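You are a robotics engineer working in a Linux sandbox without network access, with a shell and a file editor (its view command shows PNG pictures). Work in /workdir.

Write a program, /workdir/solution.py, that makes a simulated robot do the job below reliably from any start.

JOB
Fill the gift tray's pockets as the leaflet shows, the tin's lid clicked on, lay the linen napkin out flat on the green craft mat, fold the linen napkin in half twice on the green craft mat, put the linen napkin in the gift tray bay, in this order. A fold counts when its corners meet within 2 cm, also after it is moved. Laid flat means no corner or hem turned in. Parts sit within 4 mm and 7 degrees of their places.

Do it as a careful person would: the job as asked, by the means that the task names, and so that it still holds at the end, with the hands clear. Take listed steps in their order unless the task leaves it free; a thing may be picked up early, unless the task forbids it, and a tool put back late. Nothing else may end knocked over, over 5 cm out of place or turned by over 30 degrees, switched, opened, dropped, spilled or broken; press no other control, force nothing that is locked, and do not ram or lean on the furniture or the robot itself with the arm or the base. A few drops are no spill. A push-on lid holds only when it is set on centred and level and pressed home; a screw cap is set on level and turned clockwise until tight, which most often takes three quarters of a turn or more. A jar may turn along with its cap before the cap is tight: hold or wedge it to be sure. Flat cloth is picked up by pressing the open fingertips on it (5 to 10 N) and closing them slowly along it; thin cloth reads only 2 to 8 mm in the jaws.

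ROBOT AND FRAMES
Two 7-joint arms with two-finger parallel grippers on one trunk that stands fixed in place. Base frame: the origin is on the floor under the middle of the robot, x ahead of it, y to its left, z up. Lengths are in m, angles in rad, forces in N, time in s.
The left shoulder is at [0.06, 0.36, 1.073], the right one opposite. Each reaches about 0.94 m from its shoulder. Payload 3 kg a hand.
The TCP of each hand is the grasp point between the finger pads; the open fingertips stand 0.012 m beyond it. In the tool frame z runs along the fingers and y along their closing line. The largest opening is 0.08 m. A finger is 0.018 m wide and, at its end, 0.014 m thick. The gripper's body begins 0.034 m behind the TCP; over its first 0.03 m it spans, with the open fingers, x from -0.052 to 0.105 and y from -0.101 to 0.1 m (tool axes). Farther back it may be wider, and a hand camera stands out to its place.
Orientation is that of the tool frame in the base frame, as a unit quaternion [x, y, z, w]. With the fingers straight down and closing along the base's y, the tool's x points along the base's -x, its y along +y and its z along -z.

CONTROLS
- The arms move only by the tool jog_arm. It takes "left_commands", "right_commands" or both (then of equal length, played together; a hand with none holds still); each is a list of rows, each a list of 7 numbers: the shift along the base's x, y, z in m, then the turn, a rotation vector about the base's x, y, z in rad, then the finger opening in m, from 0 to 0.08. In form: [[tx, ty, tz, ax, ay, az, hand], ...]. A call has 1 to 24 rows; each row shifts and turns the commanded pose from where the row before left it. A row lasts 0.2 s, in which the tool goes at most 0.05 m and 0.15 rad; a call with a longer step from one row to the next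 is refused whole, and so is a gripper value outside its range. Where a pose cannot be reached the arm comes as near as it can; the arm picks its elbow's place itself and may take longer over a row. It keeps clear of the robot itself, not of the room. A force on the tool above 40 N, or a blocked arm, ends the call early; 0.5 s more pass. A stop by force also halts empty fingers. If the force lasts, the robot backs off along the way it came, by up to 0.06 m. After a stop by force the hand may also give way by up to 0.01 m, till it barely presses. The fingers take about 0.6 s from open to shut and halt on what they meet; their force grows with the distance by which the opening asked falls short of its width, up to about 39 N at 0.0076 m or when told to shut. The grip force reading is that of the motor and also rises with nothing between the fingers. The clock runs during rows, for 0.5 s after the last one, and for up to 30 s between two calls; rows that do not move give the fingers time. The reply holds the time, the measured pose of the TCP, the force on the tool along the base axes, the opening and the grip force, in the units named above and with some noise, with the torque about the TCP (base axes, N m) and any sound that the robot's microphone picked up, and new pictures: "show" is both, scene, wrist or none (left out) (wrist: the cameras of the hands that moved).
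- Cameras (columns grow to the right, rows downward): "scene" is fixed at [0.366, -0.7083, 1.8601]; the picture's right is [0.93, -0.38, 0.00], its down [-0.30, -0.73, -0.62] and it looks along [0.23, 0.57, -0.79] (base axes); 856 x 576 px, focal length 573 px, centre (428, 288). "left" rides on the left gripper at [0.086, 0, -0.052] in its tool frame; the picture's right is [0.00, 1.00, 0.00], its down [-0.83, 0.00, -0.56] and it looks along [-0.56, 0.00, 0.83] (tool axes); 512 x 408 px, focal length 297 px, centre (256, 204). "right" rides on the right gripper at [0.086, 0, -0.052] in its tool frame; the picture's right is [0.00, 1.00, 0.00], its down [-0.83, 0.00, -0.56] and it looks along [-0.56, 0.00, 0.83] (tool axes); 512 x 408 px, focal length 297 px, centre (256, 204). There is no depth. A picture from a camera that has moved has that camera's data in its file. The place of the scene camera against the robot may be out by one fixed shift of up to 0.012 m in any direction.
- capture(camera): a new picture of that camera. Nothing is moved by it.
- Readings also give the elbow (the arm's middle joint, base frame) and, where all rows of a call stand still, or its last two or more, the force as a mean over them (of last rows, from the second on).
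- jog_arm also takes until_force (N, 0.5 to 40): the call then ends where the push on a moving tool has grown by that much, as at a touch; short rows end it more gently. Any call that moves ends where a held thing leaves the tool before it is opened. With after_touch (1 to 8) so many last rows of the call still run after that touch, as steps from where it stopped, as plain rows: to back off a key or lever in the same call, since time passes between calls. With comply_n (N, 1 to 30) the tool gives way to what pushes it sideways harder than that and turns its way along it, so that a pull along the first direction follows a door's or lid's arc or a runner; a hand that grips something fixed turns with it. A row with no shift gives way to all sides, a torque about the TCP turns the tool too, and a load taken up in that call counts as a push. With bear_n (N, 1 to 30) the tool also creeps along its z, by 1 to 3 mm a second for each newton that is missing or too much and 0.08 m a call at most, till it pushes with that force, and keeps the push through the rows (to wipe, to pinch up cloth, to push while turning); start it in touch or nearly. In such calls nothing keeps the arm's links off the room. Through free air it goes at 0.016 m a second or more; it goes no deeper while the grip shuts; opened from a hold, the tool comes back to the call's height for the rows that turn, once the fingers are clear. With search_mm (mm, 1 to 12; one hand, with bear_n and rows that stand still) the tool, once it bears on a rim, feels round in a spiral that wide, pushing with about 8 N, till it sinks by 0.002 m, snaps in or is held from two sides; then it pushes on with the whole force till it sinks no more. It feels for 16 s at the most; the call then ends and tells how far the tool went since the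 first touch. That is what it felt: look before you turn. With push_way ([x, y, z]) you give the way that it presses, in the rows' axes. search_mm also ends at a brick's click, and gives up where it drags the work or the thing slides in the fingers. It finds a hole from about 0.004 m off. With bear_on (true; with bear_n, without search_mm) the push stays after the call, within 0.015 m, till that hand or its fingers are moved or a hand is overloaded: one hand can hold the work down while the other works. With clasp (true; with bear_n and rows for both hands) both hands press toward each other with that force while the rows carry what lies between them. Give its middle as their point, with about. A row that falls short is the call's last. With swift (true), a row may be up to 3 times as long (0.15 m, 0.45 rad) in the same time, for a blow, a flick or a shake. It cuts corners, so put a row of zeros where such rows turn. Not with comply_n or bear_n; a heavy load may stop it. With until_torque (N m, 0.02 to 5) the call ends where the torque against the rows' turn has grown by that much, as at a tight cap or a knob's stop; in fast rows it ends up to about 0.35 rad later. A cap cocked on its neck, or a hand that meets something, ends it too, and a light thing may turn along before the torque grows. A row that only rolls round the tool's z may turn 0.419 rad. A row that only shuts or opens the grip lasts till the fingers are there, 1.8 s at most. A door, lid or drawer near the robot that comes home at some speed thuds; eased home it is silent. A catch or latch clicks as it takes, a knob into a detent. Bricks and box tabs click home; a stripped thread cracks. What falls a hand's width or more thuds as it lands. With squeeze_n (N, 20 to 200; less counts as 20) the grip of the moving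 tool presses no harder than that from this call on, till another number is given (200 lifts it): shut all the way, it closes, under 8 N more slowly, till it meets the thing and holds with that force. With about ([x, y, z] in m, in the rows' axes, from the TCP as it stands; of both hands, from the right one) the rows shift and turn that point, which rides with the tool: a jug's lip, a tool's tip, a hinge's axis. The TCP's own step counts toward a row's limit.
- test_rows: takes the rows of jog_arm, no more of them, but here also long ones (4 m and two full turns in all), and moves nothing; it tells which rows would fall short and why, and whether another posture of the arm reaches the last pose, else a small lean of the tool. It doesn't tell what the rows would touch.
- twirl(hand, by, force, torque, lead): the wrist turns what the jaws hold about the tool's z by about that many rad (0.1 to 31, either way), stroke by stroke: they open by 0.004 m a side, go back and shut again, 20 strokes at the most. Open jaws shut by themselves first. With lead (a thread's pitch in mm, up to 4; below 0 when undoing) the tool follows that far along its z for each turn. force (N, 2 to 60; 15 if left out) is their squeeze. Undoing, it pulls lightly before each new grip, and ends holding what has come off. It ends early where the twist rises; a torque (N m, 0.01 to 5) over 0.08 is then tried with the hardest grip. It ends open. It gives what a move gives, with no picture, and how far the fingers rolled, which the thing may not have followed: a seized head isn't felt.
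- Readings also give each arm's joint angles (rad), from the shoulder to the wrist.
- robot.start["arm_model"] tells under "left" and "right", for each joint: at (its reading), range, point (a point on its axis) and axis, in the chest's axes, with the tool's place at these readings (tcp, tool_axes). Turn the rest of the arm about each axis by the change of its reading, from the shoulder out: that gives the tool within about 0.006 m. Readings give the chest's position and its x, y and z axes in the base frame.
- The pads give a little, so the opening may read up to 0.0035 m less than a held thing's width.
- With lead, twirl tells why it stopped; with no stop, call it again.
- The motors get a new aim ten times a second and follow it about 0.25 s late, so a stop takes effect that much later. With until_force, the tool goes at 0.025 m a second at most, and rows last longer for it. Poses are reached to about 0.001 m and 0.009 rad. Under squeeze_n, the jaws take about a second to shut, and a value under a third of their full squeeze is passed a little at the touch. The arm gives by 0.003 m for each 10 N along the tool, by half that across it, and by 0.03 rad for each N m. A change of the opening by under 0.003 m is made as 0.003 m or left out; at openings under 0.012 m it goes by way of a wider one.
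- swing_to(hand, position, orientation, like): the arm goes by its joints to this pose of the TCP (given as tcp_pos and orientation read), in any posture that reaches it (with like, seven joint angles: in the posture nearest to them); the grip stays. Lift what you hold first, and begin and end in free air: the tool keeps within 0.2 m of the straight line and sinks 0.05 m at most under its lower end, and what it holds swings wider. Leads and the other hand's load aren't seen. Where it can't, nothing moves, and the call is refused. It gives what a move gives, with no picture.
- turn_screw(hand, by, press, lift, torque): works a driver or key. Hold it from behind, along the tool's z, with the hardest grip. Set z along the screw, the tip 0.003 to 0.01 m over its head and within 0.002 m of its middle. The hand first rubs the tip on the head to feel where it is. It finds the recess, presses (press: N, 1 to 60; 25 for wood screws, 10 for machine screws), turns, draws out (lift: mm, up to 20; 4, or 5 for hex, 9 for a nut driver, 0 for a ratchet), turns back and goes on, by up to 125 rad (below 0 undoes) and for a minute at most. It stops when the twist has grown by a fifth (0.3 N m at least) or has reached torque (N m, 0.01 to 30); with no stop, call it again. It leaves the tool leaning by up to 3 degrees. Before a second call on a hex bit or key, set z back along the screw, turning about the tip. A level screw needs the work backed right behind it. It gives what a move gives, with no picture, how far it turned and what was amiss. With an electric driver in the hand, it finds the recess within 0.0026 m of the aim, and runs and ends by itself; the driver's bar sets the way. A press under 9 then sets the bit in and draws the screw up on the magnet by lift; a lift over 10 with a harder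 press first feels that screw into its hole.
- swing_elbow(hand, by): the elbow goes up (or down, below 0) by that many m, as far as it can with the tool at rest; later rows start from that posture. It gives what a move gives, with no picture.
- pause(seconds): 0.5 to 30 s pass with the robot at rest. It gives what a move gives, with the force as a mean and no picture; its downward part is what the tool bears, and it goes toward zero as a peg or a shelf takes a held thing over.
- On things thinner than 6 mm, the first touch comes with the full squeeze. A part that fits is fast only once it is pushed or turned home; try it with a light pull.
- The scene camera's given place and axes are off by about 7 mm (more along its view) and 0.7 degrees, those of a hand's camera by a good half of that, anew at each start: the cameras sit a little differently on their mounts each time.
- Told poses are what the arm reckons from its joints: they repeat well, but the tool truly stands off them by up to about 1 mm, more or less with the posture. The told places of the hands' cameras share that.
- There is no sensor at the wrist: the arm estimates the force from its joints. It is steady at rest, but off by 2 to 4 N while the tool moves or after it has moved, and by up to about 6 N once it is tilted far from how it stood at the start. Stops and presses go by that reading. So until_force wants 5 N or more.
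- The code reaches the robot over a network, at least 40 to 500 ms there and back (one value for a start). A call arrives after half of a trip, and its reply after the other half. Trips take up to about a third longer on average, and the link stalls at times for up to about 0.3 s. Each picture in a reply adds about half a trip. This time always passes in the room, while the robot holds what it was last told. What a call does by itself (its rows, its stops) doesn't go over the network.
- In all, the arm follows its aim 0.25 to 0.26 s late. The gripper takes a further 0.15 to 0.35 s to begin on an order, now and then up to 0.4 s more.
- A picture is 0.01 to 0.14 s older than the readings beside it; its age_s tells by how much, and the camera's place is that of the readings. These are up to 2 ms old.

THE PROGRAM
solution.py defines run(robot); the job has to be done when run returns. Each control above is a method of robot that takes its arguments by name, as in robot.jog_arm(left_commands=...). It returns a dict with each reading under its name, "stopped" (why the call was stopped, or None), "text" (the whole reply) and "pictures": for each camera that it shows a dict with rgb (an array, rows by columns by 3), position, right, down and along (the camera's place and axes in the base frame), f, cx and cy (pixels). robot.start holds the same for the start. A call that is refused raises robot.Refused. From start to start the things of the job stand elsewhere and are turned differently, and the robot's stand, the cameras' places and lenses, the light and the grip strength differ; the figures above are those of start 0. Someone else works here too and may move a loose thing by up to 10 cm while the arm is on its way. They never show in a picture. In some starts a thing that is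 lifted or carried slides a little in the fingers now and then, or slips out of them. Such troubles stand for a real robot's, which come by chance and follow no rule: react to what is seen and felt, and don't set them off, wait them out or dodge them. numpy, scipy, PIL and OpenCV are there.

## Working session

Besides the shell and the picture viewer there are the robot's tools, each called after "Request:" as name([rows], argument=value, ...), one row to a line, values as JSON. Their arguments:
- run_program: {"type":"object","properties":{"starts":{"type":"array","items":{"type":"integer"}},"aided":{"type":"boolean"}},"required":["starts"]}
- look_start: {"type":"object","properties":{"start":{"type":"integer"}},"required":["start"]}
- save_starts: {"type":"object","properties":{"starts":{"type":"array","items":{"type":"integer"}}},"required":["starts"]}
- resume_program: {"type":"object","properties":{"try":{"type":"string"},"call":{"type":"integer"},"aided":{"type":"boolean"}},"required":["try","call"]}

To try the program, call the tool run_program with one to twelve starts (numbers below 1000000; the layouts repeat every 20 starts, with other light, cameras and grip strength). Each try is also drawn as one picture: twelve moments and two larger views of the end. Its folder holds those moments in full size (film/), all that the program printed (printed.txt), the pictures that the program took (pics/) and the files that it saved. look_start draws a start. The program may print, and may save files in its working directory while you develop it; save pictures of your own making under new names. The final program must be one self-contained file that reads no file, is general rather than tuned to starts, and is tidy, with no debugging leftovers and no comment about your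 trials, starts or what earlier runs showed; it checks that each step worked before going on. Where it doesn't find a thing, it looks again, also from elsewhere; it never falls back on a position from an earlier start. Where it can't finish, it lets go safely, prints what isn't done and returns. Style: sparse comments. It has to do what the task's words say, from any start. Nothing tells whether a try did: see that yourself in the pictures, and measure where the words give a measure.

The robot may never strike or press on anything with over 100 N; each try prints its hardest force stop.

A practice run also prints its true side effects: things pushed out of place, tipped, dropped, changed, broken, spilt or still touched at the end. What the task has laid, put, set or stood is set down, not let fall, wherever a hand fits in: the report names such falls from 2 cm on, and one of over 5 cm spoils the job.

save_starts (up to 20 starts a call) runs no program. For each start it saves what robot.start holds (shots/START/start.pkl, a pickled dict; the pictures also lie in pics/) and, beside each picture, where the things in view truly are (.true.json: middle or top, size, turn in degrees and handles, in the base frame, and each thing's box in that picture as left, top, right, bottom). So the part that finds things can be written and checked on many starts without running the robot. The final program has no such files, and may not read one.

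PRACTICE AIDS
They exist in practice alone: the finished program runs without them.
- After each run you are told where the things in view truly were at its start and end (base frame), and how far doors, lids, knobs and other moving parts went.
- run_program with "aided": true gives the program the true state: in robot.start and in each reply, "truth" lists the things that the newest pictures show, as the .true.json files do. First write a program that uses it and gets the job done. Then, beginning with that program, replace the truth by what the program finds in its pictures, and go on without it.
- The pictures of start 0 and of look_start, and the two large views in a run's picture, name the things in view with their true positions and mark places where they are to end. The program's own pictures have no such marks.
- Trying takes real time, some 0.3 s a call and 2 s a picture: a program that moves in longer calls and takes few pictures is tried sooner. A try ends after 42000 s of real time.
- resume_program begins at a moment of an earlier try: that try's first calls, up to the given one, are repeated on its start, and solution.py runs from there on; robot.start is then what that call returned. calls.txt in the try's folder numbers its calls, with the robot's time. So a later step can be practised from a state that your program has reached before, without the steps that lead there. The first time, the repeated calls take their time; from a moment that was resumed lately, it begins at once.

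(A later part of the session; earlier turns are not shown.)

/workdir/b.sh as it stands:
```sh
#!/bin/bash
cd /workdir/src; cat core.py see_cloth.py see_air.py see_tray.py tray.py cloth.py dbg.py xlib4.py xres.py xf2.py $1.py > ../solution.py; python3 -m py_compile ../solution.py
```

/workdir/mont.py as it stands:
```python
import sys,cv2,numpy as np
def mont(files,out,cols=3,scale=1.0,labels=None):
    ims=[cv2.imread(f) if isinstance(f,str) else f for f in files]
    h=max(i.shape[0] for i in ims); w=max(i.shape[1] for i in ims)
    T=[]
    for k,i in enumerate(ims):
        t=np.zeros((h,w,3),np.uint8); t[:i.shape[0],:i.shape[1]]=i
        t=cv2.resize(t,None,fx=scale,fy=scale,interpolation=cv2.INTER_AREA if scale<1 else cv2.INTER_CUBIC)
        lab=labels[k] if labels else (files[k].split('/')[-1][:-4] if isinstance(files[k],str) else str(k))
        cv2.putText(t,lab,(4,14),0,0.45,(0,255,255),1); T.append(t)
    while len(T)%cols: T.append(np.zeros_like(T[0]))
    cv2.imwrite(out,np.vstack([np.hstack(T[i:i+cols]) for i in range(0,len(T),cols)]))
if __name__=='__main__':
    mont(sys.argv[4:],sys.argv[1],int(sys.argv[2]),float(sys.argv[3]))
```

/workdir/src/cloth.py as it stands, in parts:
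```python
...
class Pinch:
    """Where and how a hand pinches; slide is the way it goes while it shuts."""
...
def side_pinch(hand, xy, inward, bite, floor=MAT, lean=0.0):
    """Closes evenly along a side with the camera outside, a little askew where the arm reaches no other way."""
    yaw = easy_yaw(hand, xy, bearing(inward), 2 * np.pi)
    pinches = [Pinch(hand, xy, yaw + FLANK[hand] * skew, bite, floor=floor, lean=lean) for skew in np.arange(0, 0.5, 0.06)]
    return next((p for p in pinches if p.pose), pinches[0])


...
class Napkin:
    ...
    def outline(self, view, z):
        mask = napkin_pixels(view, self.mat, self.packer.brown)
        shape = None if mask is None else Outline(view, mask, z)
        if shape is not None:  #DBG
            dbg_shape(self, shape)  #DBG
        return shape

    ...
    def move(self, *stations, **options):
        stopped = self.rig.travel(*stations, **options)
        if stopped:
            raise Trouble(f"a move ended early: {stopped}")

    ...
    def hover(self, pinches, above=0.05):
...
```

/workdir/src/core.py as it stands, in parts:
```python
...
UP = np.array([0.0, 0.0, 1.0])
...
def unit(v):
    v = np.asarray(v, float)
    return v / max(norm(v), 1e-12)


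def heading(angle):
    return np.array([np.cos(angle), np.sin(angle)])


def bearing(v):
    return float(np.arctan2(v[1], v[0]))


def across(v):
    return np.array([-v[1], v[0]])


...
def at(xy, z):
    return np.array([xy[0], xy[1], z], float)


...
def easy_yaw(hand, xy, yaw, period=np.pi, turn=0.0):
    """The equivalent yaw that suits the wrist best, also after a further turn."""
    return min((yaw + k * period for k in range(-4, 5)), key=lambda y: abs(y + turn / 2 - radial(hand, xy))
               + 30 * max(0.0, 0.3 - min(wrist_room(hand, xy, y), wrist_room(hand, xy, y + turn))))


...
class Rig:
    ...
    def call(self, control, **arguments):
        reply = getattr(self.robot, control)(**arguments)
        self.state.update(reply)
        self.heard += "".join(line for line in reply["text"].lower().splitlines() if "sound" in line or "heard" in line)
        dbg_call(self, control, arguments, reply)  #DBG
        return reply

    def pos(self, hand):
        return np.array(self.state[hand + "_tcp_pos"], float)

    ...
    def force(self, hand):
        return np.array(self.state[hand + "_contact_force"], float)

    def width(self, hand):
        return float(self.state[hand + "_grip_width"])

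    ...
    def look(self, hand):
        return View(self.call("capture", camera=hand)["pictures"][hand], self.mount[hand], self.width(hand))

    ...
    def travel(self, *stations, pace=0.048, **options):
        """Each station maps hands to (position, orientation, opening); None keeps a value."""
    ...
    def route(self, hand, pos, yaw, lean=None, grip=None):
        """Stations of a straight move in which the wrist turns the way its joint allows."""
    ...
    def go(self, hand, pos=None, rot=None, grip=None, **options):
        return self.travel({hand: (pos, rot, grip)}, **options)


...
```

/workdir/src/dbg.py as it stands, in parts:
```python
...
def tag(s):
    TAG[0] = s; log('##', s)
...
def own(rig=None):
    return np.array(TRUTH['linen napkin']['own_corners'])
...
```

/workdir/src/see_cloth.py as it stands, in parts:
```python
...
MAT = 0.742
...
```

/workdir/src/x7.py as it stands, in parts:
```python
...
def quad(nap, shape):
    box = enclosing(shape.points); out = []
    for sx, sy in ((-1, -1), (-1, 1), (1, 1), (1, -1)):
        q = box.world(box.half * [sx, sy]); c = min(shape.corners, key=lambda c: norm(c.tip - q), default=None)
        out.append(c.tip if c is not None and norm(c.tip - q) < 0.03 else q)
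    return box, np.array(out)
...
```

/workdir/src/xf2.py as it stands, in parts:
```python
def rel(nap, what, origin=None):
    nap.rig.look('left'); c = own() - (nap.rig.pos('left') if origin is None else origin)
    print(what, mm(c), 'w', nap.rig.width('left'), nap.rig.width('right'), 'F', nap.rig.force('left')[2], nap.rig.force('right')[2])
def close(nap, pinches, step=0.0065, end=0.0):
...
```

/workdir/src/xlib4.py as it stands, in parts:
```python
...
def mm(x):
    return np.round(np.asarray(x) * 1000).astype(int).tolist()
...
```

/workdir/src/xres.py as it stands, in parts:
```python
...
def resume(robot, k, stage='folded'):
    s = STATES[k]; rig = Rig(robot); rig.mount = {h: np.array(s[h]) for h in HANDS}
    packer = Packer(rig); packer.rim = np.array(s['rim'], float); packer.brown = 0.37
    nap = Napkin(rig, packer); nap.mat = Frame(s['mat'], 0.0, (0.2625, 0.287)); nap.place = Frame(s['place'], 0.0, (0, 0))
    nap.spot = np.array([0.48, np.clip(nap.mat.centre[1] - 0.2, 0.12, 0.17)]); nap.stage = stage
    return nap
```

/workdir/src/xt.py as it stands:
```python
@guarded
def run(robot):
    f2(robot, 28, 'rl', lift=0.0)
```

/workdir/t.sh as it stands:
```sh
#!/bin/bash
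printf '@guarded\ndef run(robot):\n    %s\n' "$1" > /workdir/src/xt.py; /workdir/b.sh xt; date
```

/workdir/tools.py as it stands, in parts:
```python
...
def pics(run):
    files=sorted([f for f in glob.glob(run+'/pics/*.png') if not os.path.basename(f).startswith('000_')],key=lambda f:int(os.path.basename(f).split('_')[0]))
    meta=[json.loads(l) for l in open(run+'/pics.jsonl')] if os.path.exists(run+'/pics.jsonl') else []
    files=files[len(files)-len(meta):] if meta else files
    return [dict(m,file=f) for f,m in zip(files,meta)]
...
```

```bash
cd /workdir; cat > z.py <<'E'
import sys
from tools import *
r=sorted(glob.glob('runs/'+sys.argv[1]))[-1]
P=[p for p in pics(r) if p['tag'] in sys.argv[2].split(',')]
P=P[int(sys.argv[3]):int(sys.argv[4])] if len(sys.argv)>4 else P
ims=[]
for p in P:
    im=cv2.imread(p['file'])
    im=im[168:408,136:376] if p['tag']!='o2' else im[20:380,76:436]
    im=cv2.resize(cv2.convertScaleAbs(im,alpha=1.8 if p['tag']!='o2' else 1.3),(520,520),interpolation=cv2.INTER_CUBIC)
    cv2.putText(im,'%s #%d %s'%(p['tag'],p['call'],p['cam']),(4,18),0,0.6,(255,255,0),2); ims.append(im)
while len(ims)%4: ims.append(ims[0]*0)
cv2.imwrite('v/a.png',np.vstack([np.hstack(ims[i:i+4]) for i in range(0,len(ims),4)]))
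E
python3 z.py '041_*' F2,o2
```

```text
(no output)
```

View /workdir/v/a.png

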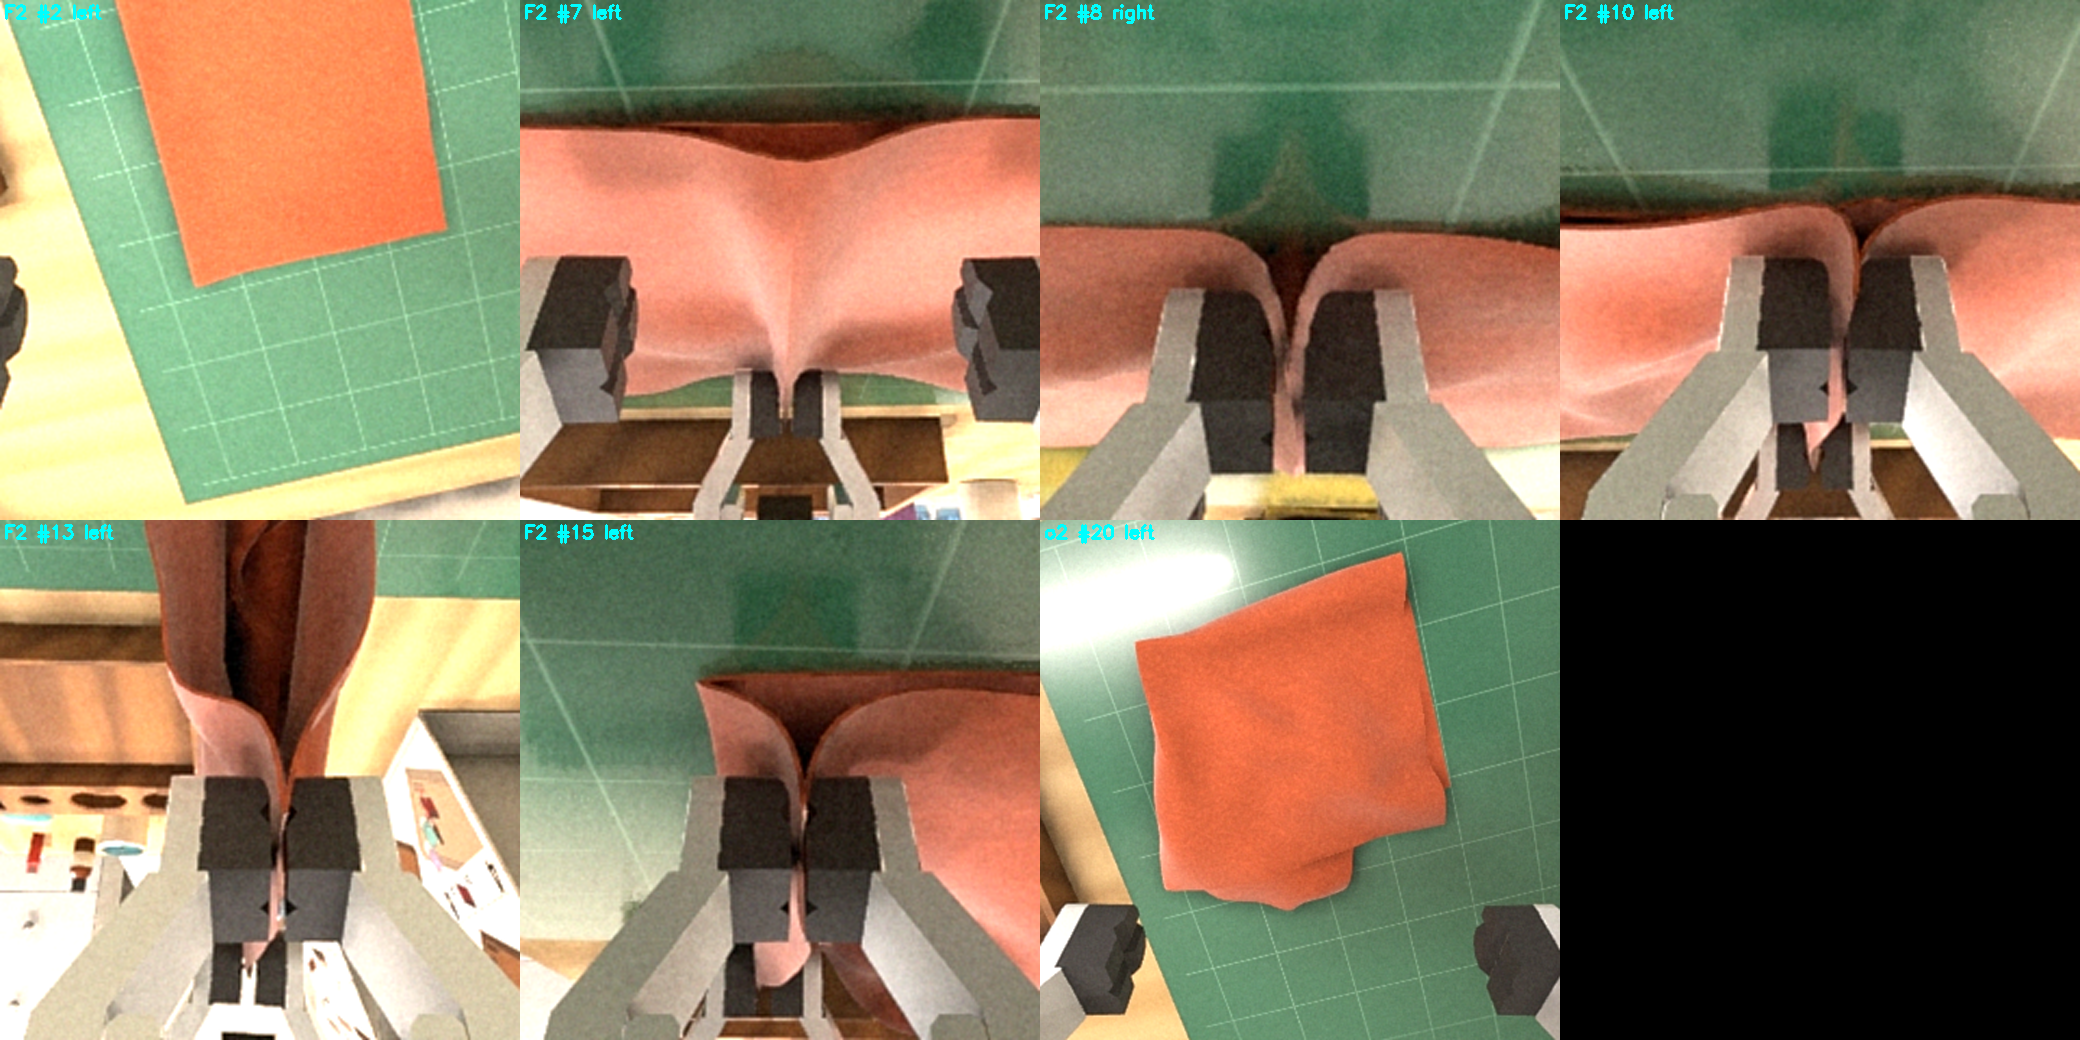

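```bash
cd /workdir; cat > z2.py <<'E'
import sys
from tools import *
r=sorted(glob.glob('runs/'+sys.argv[1]))[-1]
P=[p for p in pics(r) if p['tag'] in sys.argv[2].split(',')]
ims=[]
for p in P:
    im=cv2.imread(p['file'])[190:370,136:376]
    im=cv2.resize(cv2.convertScaleAbs(im,alpha=2.0),(400,300),interpolation=cv2.INTER_CUBIC)
    cv2.putText(im,'%s #%d %s'%(p['tag'],p['call'],p['cam']),(4,18),0,0.6,(255,255,0),2); ims.append(im)
n=int(sys.argv[3])
while len(ims)%n: ims.append(ims[0]*0)
cv2.imwrite('v/a.png',np.vstack([np.hstack(ims[i:i+n]) for i in range(0,len(ims),n)]))
E
python3 z2.py '040_*' P 6
```

```text
(no output)
```

View /workdir/v/a.png

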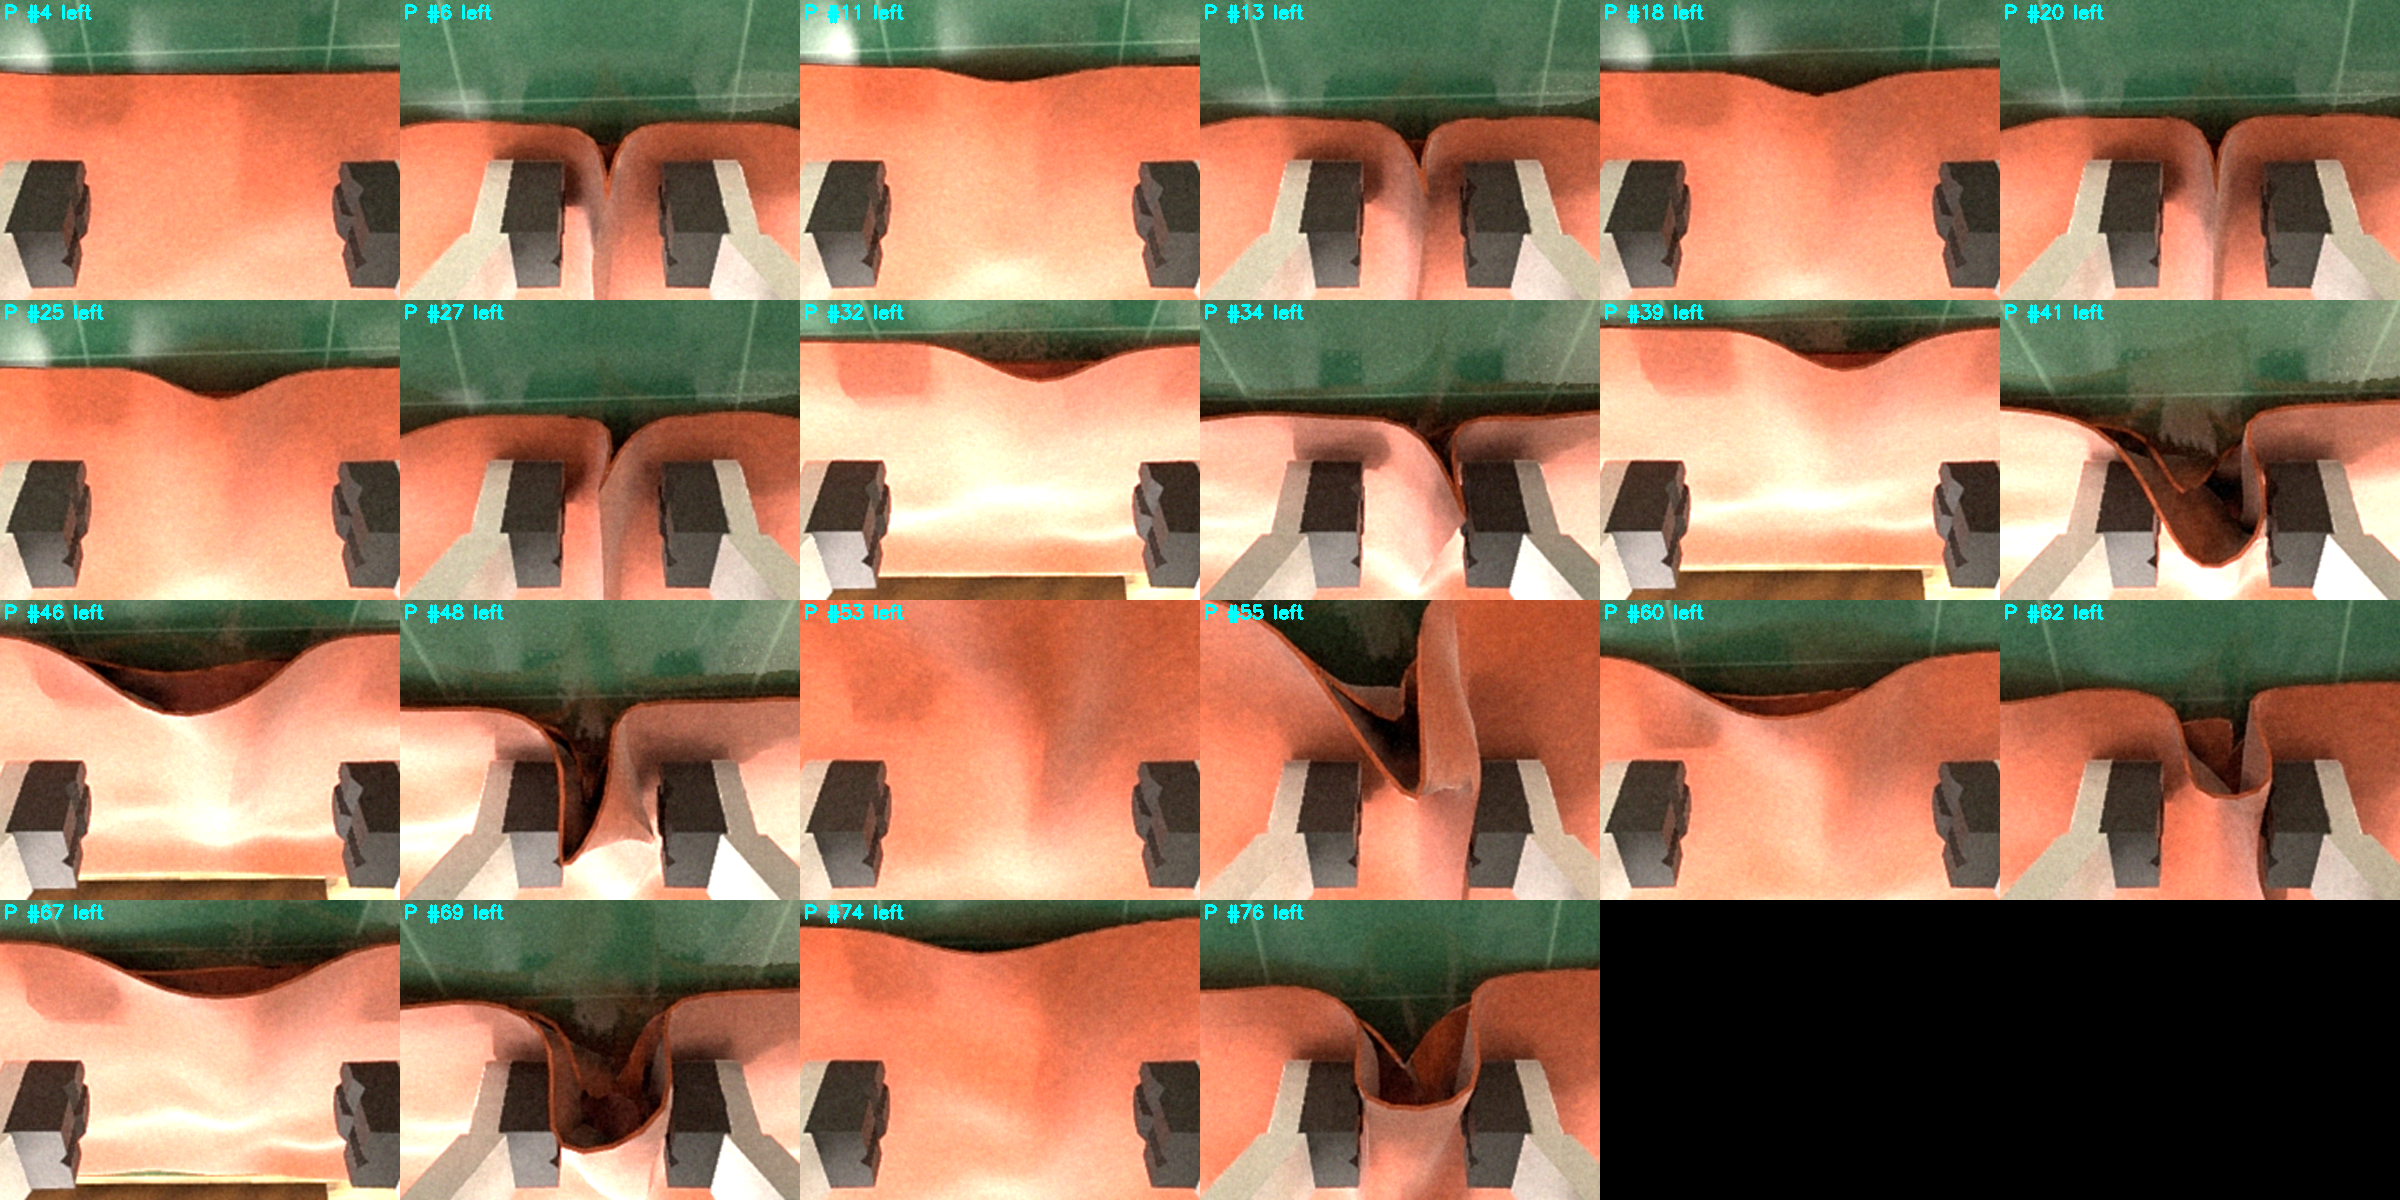

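```bash
cd /workdir; cat >> src/xf2.py <<'E'
def screen(robot, k, tests):
    nap = resume(robot, k); rig = nap.rig; tag('o1b')
    shape = nap.outline(rig.look('left'), MAT + 0.003); tag('P')
    along = heading(shape.turn); line = across(along)
    for cells, kind, bite, inset, lean, press in tests:
        c = own()[:, :2]; far, near = c[c[:, 0] > c[:, 0].mean()].mean(0), c[c[:, 0] < c[:, 0].mean()].mean(0)
        along = unit(far - near); line = across(along)
        xy = (far + near) / 2 + along * cells * 0.01675 if abs(cells) < 2 else far - along * (10 - cells) * 0.01675 if cells > 0 else near + along * (10 + cells) * 0.01675
        floor = MAT + 0.0037 - press
        if kind == 'along': p = side_pinch('left', xy - inset * line, -line, bite, floor, np.radians(lean))
        else: p = Pinch('left', xy + line * (bite / 2 - inset), bearing(along), bite, -line * (bite - 0.008) / 2, floor)
        nap.hover([p], 0.04); c0 = own(); close(nap, [p]); w, f = rig.width('left'), rig.force('left')[2]; rig.look('left'); c1 = own()
        rig.go('left', rig.pos('left') + UP * 0.035, pace=0.013); rig.look('left'); c2 = own()
        print(cells, kind, bite, inset, lean, press, 'F', f, 'w', w, rig.width('left'), 'd', mm((c1 - c0)[:, 0]), mm((c2 - c0)[:, 0]))
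        rig.go('left', rig.pos('left') - UP * 0.03, pace=0.013)
        rig.travel({'left': (None, None, 0.03), 'rows': 3}, {'left': (rig.pos('left') + UP * 0.05,)}); rig.look('left')
E
./t.sh "screen(robot, 28, [(0,'along',0.028,0.016,20,0.004), (6,'along',0.028,0.016,0,0.005), (-6.5,'along',0.04,0.016,20,0.004)])"
```

```text
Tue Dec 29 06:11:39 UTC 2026
```

Request:
resume_program(try="039_start28", call=138, aided=true)

```text
start 28: the program ran to its end; ended at 331 s after 28 calls; force stops 0; side effects: none; picture: runs/042_start28/film.png
truly, at the start (base frame, m): votive cup middle [0.778, -0.318, 0.757], turned 174.0 degrees; candle tin middle [0.584, -0.365, 0.76], turned -40.0 degrees; sealed scent vial middle [0.519, -0.469, 0.771], turned 91.0 degrees; matchbox middle [0.461, -0.464, 0.758], turned -105.0 degrees; votive candle middle [0.711, -0.451, 0.765], turned -81.0 degrees; tin lid middle [0.48, -0.34, 0.746], turned 174.0 degrees; linen napkin middle [0.776, -0.065, 0.762], its own corners [[0.731, -0.162, 0.745], [0.84, -0.106, 0.741], [0.839, -0.085, 0.75], [0.679, 0.0, 0.756]], 22% lying open; green craft mat top [0.685, 0.35, 0.742], turned -90.0 degrees; gift tray bay top [0.565, -0.093, 0.745], turned -90.0 degrees; wooden gift tray middle [0.565, -0.13, 0.754], turned -90.0 degrees; gift set leaflet middle [0.925, -0.302, 0.883], turned -90.0 degrees; blue flower glass middle [0.665, -0.625, 0.77], turned -90.0 degrees; blue flower glass middle [0.755, -0.625, 0.77], turned -90.0 degrees
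truly, at the end (base frame, m): votive cup middle [0.778, -0.318, 0.757], turned 174.0 degrees; candle tin middle [0.584, -0.365, 0.76], turned -40.0 degrees; sealed scent vial middle [0.519, -0.469, 0.771], turned 91.0 degrees; matchbox middle [0.461, -0.464, 0.758], turned -105.0 degrees; votive candle middle [0.711, -0.451, 0.765], turned -81.0 degrees; tin lid middle [0.48, -0.34, 0.746], turned 174.0 degrees; linen napkin middle [0.599, 0.231, 0.745], its own corners [[0.754, 0.322, 0.743], [0.764, 0.296, 0.743], [0.445, 0.312, 0.743], [0.474, 0.324, 0.751]], 49% lying open; green craft mat top [0.685, 0.35, 0.742], turned -90.0 degrees; gift tray bay top [0.565, -0.093, 0.745], turned -90.0 degrees; blue flower glass middle [0.665, -0.625, 0.77], turned -90.0 degrees; wooden gift tray middle [0.565, -0.13, 0.754], turned -90.0 degrees; blue flower glass middle [0.635, -0.71, 0.77], turned -90.0 degrees
0 along 0.028 0.016 20 0.004 F 9.7 w 0.0 0.0 d [-7, -5, 4, 7] [-6, -4, 4, 6]
6 along 0.028 0.016 0 0.005 F 9.2 w 0.0014 0.0008 d [0, -1, -1, 0] [6, 5, -1, 0]
-6.5 along 0.04 0.016 20 0.004 F 8.0 w 0.0025 0.002 d [-14, -7, 23, 17] [-24, -8, 3, 30]
```

```bash
cd /workdir; python3 z2.py '042_*' P 3; ./t.sh "screen(robot, 28, [(0,'across',0.035,0.022,0,0.007), (6,'across',0.047,0.035,0,0.007), (-6,'across',0.028,0.012,0,0.007)])"
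```

```text
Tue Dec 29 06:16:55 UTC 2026
```

View /workdir/v/a.png

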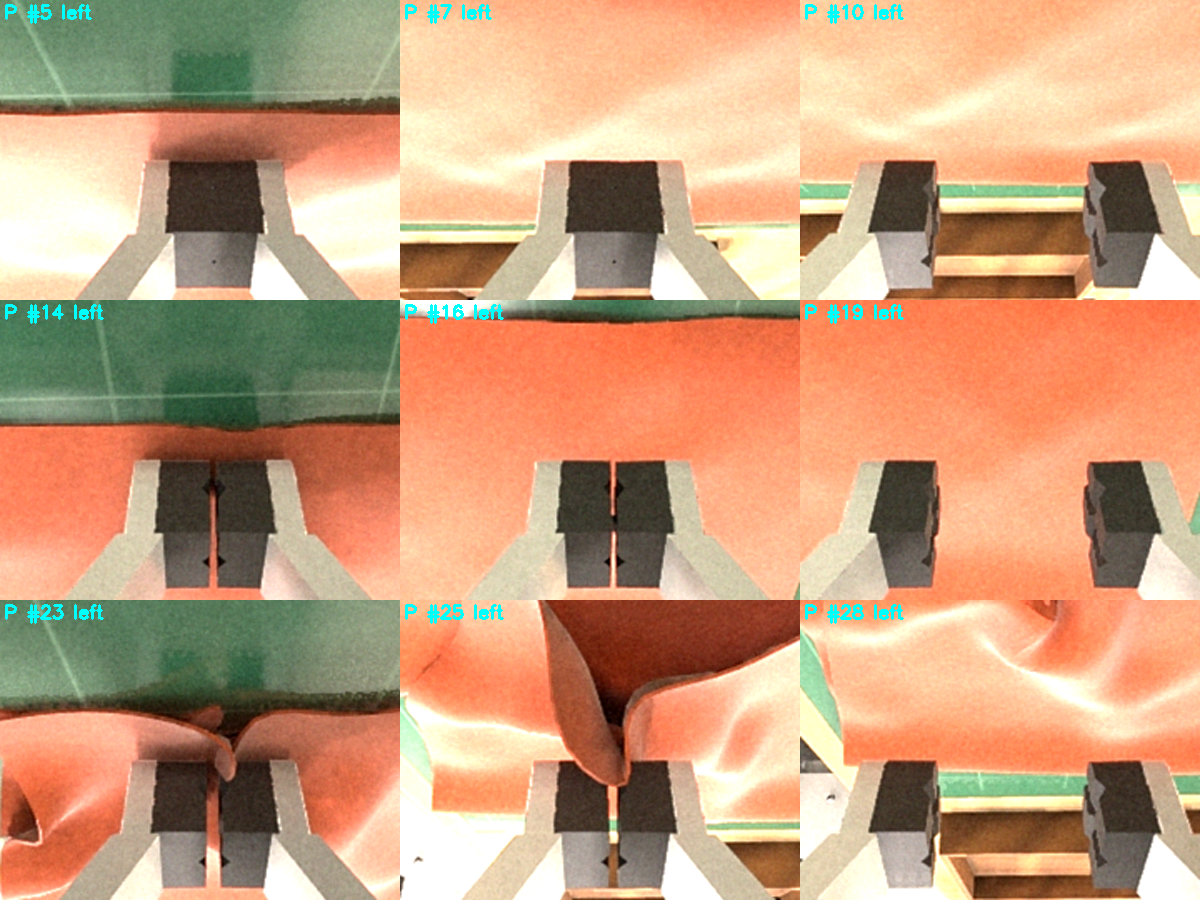

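Request:
resume_program(try="039_start28", call=138, aided=true)

```text
start 28: the program ran to its end; ended at 331 s after 28 calls; force stops 1, the hardest at 40 N; side effects: none; picture: runs/043_start28/film.png
truly, at the start (base frame, m): votive cup middle [0.778, -0.318, 0.757], turned 174.0 degrees; candle tin middle [0.584, -0.365, 0.76], turned -40.0 degrees; sealed scent vial middle [0.519, -0.469, 0.771], turned 91.0 degrees; matchbox middle [0.461, -0.464, 0.758], turned -105.0 degrees; votive candle middle [0.711, -0.451, 0.765], turned -81.0 degrees; tin lid middle [0.48, -0.34, 0.746], turned 174.0 degrees; linen napkin middle [0.776, -0.065, 0.762], its own corners [[0.731, -0.162, 0.745], [0.84, -0.106, 0.741], [0.839, -0.085, 0.75], [0.679, 0.0, 0.756]], 22% lying open; green craft mat top [0.685, 0.35, 0.742], turned -90.0 degrees; gift tray bay top [0.565, -0.093, 0.745], turned -90.0 degrees; wooden gift tray middle [0.565, -0.13, 0.754], turned -90.0 degrees; gift set leaflet middle [0.925, -0.302, 0.883], turned -90.0 degrees; blue flower glass middle [0.665, -0.625, 0.77], turned -90.0 degrees; blue flower glass middle [0.755, -0.625, 0.77], turned -90.0 degrees
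truly, at the end (base frame, m): votive cup middle [0.778, -0.318, 0.757], turned 174.0 degrees; candle tin middle [0.584, -0.365, 0.76], turned -40.0 degrees; sealed scent vial middle [0.519, -0.469, 0.771], turned 91.0 degrees; matchbox middle [0.461, -0.464, 0.758], turned -105.0 degrees; votive candle middle [0.711, -0.451, 0.765], turned -81.0 degrees; tin lid middle [0.48, -0.34, 0.746], turned 174.0 degrees; linen napkin middle [0.605, 0.218, 0.744], its own corners [[0.768, 0.29, 0.743], [0.771, 0.288, 0.743], [0.445, 0.305, 0.743], [0.455, 0.316, 0.749]], 50% lying open; green craft mat top [0.685, 0.35, 0.742], turned -90.0 degrees; gift tray bay top [0.565, -0.093, 0.745], turned -90.0 degrees; blue flower glass middle [0.665, -0.625, 0.77], turned -90.0 degrees; wooden gift tray middle [0.565, -0.13, 0.754], turned -90.0 degrees; blue flower glass middle [0.635, -0.71, 0.77], turned -90.0 degrees
0 across 0.035 0.022 0 0.007 F 11.3 w 0.0 0.0 d [-2, -1, 4, 6] [-3, -2, 3, 4]
6 across 0.047 0.035 0 0.007 F 10.5 w 0.0022 0.0022 d [-15, -2, -2, -1] [-18, 1, -1, 4]
-6 across 0.028 0.012 0 0.007 F 12.2 w 0.0017 0.0017 d [4, 3, 4, 21] [3, 1, 0, 25]
```

```bash
cd /workdir; python3 tools.py '043_*' P 3 0.9
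```

```text
(no output)
```

View /workdir/v/a.png

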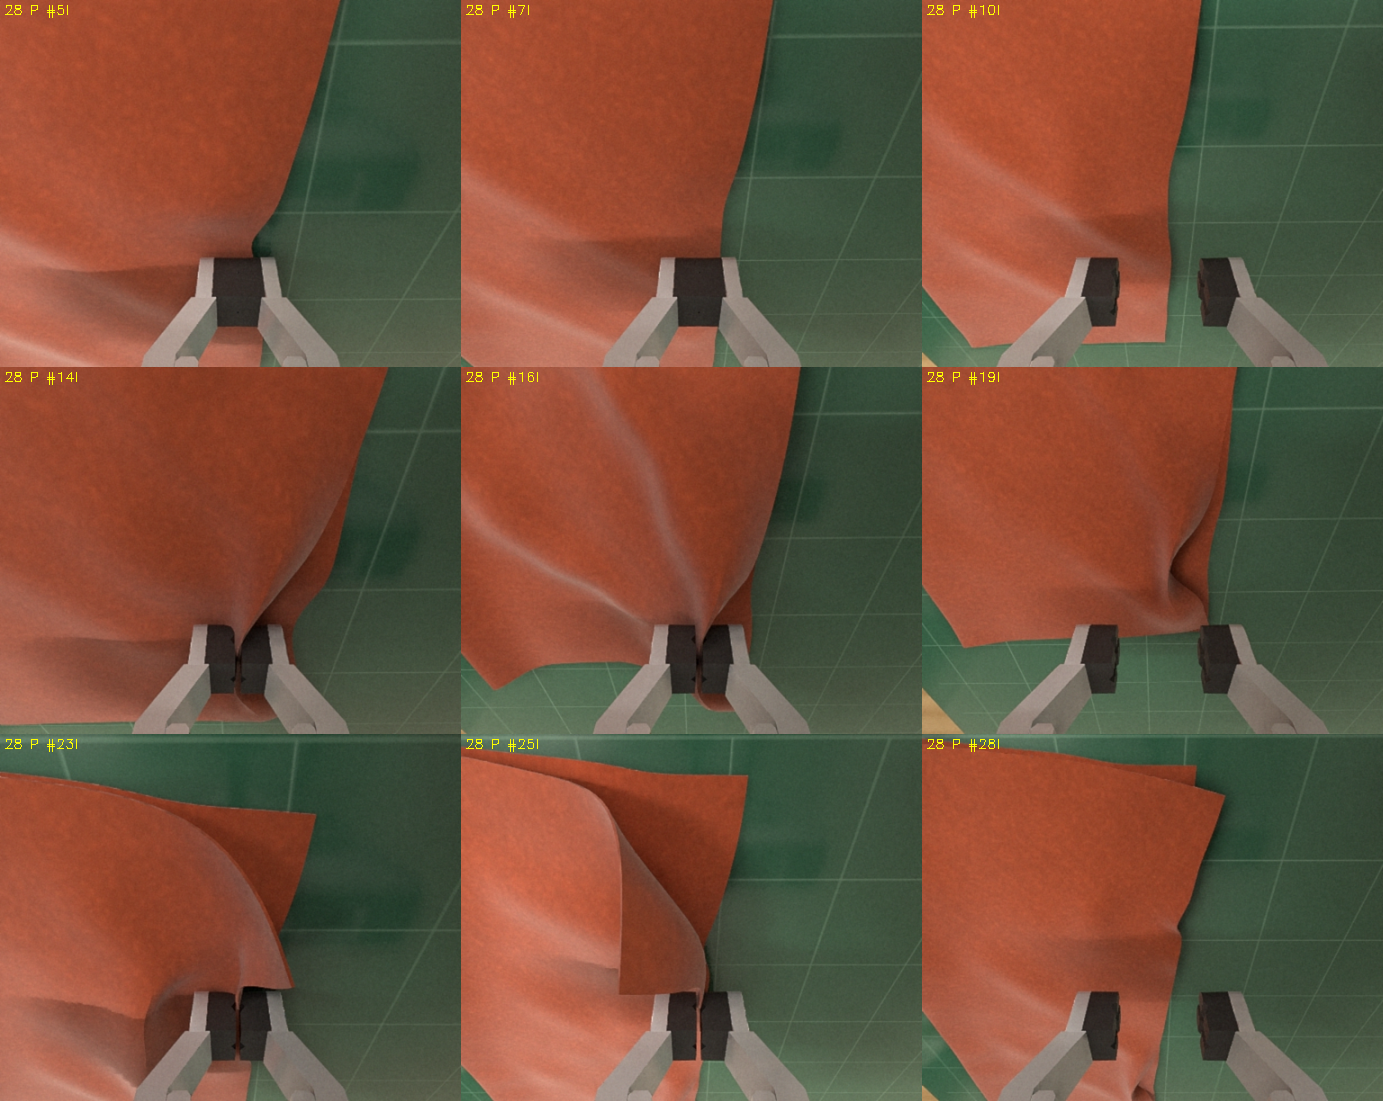

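```bash
cd /workdir; ./t.sh "f2(robot, 28, 'rl', lift=0.035, insets=(0.03, 0.016), press=(0.003, 0.005))"
```

```text
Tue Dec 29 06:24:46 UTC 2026
```

Request:
resume_program(try="039_start28", call=138, aided=true)

```text
start 28: the program ran to its end; ended at 332 s after 21 calls; force stops 0; side effects: none; picture: runs/044_start28/film.png
truly, at the start (base frame, m): votive cup middle [0.778, -0.318, 0.757], turned 174.0 degrees; candle tin middle [0.584, -0.365, 0.76], turned -40.0 degrees; sealed scent vial middle [0.519, -0.469, 0.771], turned 91.0 degrees; matchbox middle [0.461, -0.464, 0.758], turned -105.0 degrees; votive candle middle [0.711, -0.451, 0.765], turned -81.0 degrees; tin lid middle [0.48, -0.34, 0.746], turned 174.0 degrees; linen napkin middle [0.776, -0.065, 0.762], its own corners [[0.731, -0.162, 0.745], [0.84, -0.106, 0.741], [0.839, -0.085, 0.75], [0.679, 0.0, 0.756]], 22% lying open; green craft mat top [0.685, 0.35, 0.742], turned -90.0 degrees; gift tray bay top [0.565, -0.093, 0.745], turned -90.0 degrees; wooden gift tray middle [0.565, -0.13, 0.754], turned -90.0 degrees; gift set leaflet middle [0.925, -0.302, 0.883], turned -90.0 degrees; blue flower glass middle [0.665, -0.625, 0.77], turned -90.0 degrees; blue flower glass middle [0.755, -0.625, 0.77], turned -90.0 degrees
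truly, at the end (base frame, m): votive cup middle [0.778, -0.318, 0.757], turned 174.0 degrees; candle tin middle [0.584, -0.365, 0.76], turned -40.0 degrees; sealed scent vial middle [0.519, -0.469, 0.771], turned 91.0 degrees; matchbox middle [0.461, -0.464, 0.758], turned -105.0 degrees; votive candle middle [0.711, -0.451, 0.765], turned -81.0 degrees; tin lid middle [0.48, -0.34, 0.746], turned 174.0 degrees; linen napkin middle [0.584, 0.22, 0.746], its own corners [[0.653, 0.311, 0.743], [0.669, 0.296, 0.744], [0.669, 0.293, 0.743], [0.632, 0.288, 0.742]], 26% lying open; green craft mat top [0.685, 0.35, 0.742], turned -90.0 degrees; gift tray bay top [0.565, -0.093, 0.745], turned -90.0 degrees; blue flower glass middle [0.665, -0.625, 0.77], turned -90.0 degrees; wooden gift tray middle [0.565, -0.13, 0.754], turned -90.0 degrees; blue flower glass middle [0.635, -0.71, 0.77], turned -90.0 degrees
start [[171, 78, 1], [164, 77, 1], [-164, 86, 1], [-164, 92, 3]] w 0.0798 0.0302 F -1.3 -0.3
right [[162, 59, 1], [156, 59, 1], [-158, 63, 1], [-157, 67, 3]] w 0.051 0.0039 F 0.6 -0.3
pinch [[137, 77, 1], [144, 66, 1], [-141, 74, 1], [-128, 82, 3]] w 0.0031 0.0039 F 8.0 0.0
hang [[14, 44, -144], [10, 29, -162], [-12, 30, -166], [-24, 39, -141]] w 0.0031 0.0039 F 0.4 -0.4
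down [[131, 44, -21], [148, 29, -20], [149, 26, -21], [111, 20, -22]] w 0.0031 0.0039 F 1.0 0.6
o2:37- [[-3, 14, 0], [13, -1, 1], [13, -4, 0], [-24, -9, -1]] [167, 170, 172, 181] 13 [1, 4, 16, 1]
```

```bash
cd /workdir; python3 z.py '044_*' F2,o2
```

```text
(no output)
```

View /workdir/v/a.png

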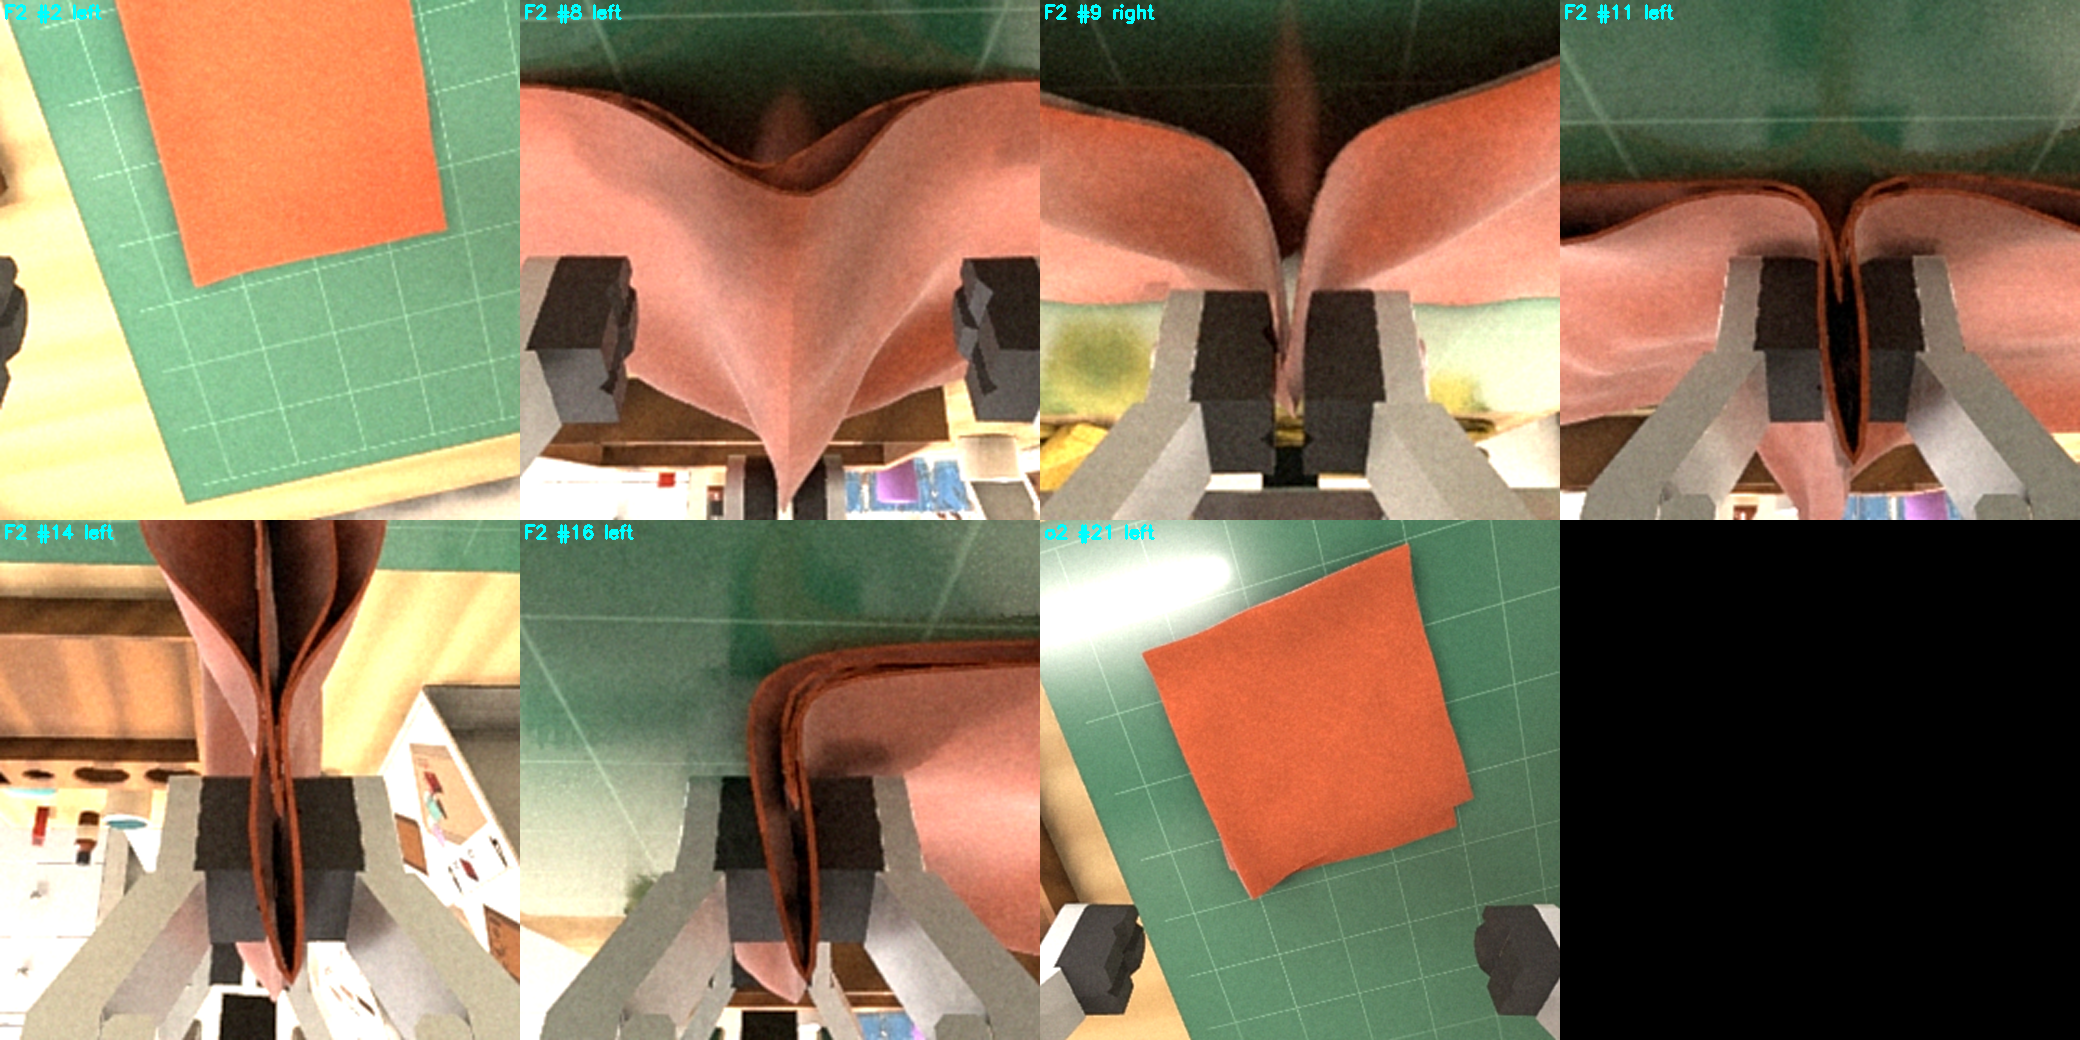

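```bash
cd /workdir; cat >> src/xf2.py <<'E'
def tent(robot, k, heights, bite=0.051):
    nap = resume(robot, k); rig = nap.rig; tag('o1b')
    shape = nap.outline(rig.look('left'), MAT + 0.003); tag('F2')
    line, middle = across(heading(shape.turn)), shape.quad.mean(0)
    half = line @ (shape.quad[2:].mean(0) - middle); lean = np.radians(20); O = at(middle, MAT)
    p = side_pinch('right', middle - (half - 0.016) * line, line, bite, MAT + 0.0037 - 0.005, lean)
    nap.move(*rig.route('left', at(middle + line * 0.2 + heading(shape.turn) * 0.0, MAT + 0.07), easy_yaw('left', middle, bearing(-line), 2 * np.pi), np.radians(22)))
    nap.hover([p], 0.04); close(nap, [p]); base = rig.pos('right')
    for H in heights:
        nap.move({'right': (base + at(line * 0.8 * (0.16 - max(0.16 ** 2 - H ** 2, 0.08 ** 2) ** 0.5), H),)}, {'rows': 2}, pace=0.015)
        rel(nap, H, O); rig.call('capture', camera='scene')
E
./t.sh "tent(robot, 28, [0.06, 0.09, 0.12, 0.15, 0.18, 0.21])"
```

```text
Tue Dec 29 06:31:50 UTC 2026
```

Request:
resume_program(try="039_start28", call=138, aided=true)

```text
start 28: the program ran to its end; ended at 322 s after 23 calls; force stops 0; side effects: gift napkin is still touched; picture: runs/045_start28/film.png
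truly, at the start (base frame, m): votive cup middle [0.778, -0.318, 0.757], turned 174.0 degrees; candle tin middle [0.584, -0.365, 0.76], turned -40.0 degrees; sealed scent vial middle [0.519, -0.469, 0.771], turned 91.0 degrees; matchbox middle [0.461, -0.464, 0.758], turned -105.0 degrees; votive candle middle [0.711, -0.451, 0.765], turned -81.0 degrees; tin lid middle [0.48, -0.34, 0.746], turned 174.0 degrees; linen napkin middle [0.776, -0.065, 0.762], its own corners [[0.731, -0.162, 0.745], [0.84, -0.106, 0.741], [0.839, -0.085, 0.75], [0.679, 0.0, 0.756]], 22% lying open; green craft mat top [0.685, 0.35, 0.742], turned -90.0 degrees; gift tray bay top [0.565, -0.093, 0.745], turned -90.0 degrees; wooden gift tray middle [0.565, -0.13, 0.754], turned -90.0 degrees; gift set leaflet middle [0.925, -0.302, 0.883], turned -90.0 degrees; blue flower glass middle [0.665, -0.625, 0.77], turned -90.0 degrees; blue flower glass middle [0.755, -0.625, 0.77], turned -90.0 degrees
truly, at the end (base frame, m): votive cup middle [0.778, -0.318, 0.757], turned 174.0 degrees; candle tin middle [0.584, -0.365, 0.76], turned -40.0 degrees; sealed scent vial middle [0.519, -0.469, 0.771], turned 91.0 degrees; matchbox middle [0.461, -0.464, 0.758], turned -105.0 degrees; votive candle middle [0.711, -0.451, 0.765], turned -81.0 degrees; tin lid middle [0.48, -0.34, 0.746], turned 174.0 degrees; linen napkin middle [0.61, 0.237, 0.862], its own corners [[0.586, 0.26, 0.761], [0.585, 0.262, 0.762], [0.577, 0.269, 0.757], [0.575, 0.283, 0.767]], 10% lying open; green craft mat top [0.685, 0.35, 0.742], turned -90.0 degrees; gift tray bay top [0.565, -0.093, 0.745], turned -90.0 degrees; rumpled yellow t-shirt middle [0.831, 0.787, 0.772], its own corners (two of the hem, then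 the upper outer ends) [[0.77, 0.785, 0.742], [0.819, 0.777, 0.742], [0.863, 0.687, 0.741], [0.783, 0.862, 0.743]], the middle of its top edge [0.928, 0.775, 0.742], 21% lying open; wooden gift tray middle [0.565, -0.13, 0.754], turned -90.0 degrees
0.06 [[151, 55, 1], [144, 54, 1], [-148, 57, 1], [-148, 63, 3]] w 0.0798 0.0039 F 0.2 -0.1
0.09 [[133, 50, 1], [127, 50, 1], [-132, 50, 1], [-133, 55, 3]] w 0.0798 0.0039 F 0.1 -0.6
0.12 [[103, 57, 1], [96, 56, 1], [-108, 49, 1], [-110, 54, 3]] w 0.0798 0.0039 F 0.0 -0.1
0.15 [[45, 78, 1], [39, 76, 1], [-74, 66, 1], [-71, 80, 2]] w 0.0798 0.0039 F 0.1 -1.1
0.18 [[6, 60, 1], [-10, 57, 1], [-55, 63, 1], [-45, 80, 1]] w 0.0798 0.0039 F 0.0 -0.1
0.21 [[-19, 50, 19], [-21, 51, 20], [-28, 59, 15], [-30, 73, 24]] w 0.0798 0.0039 F 0.0 -1.6
```

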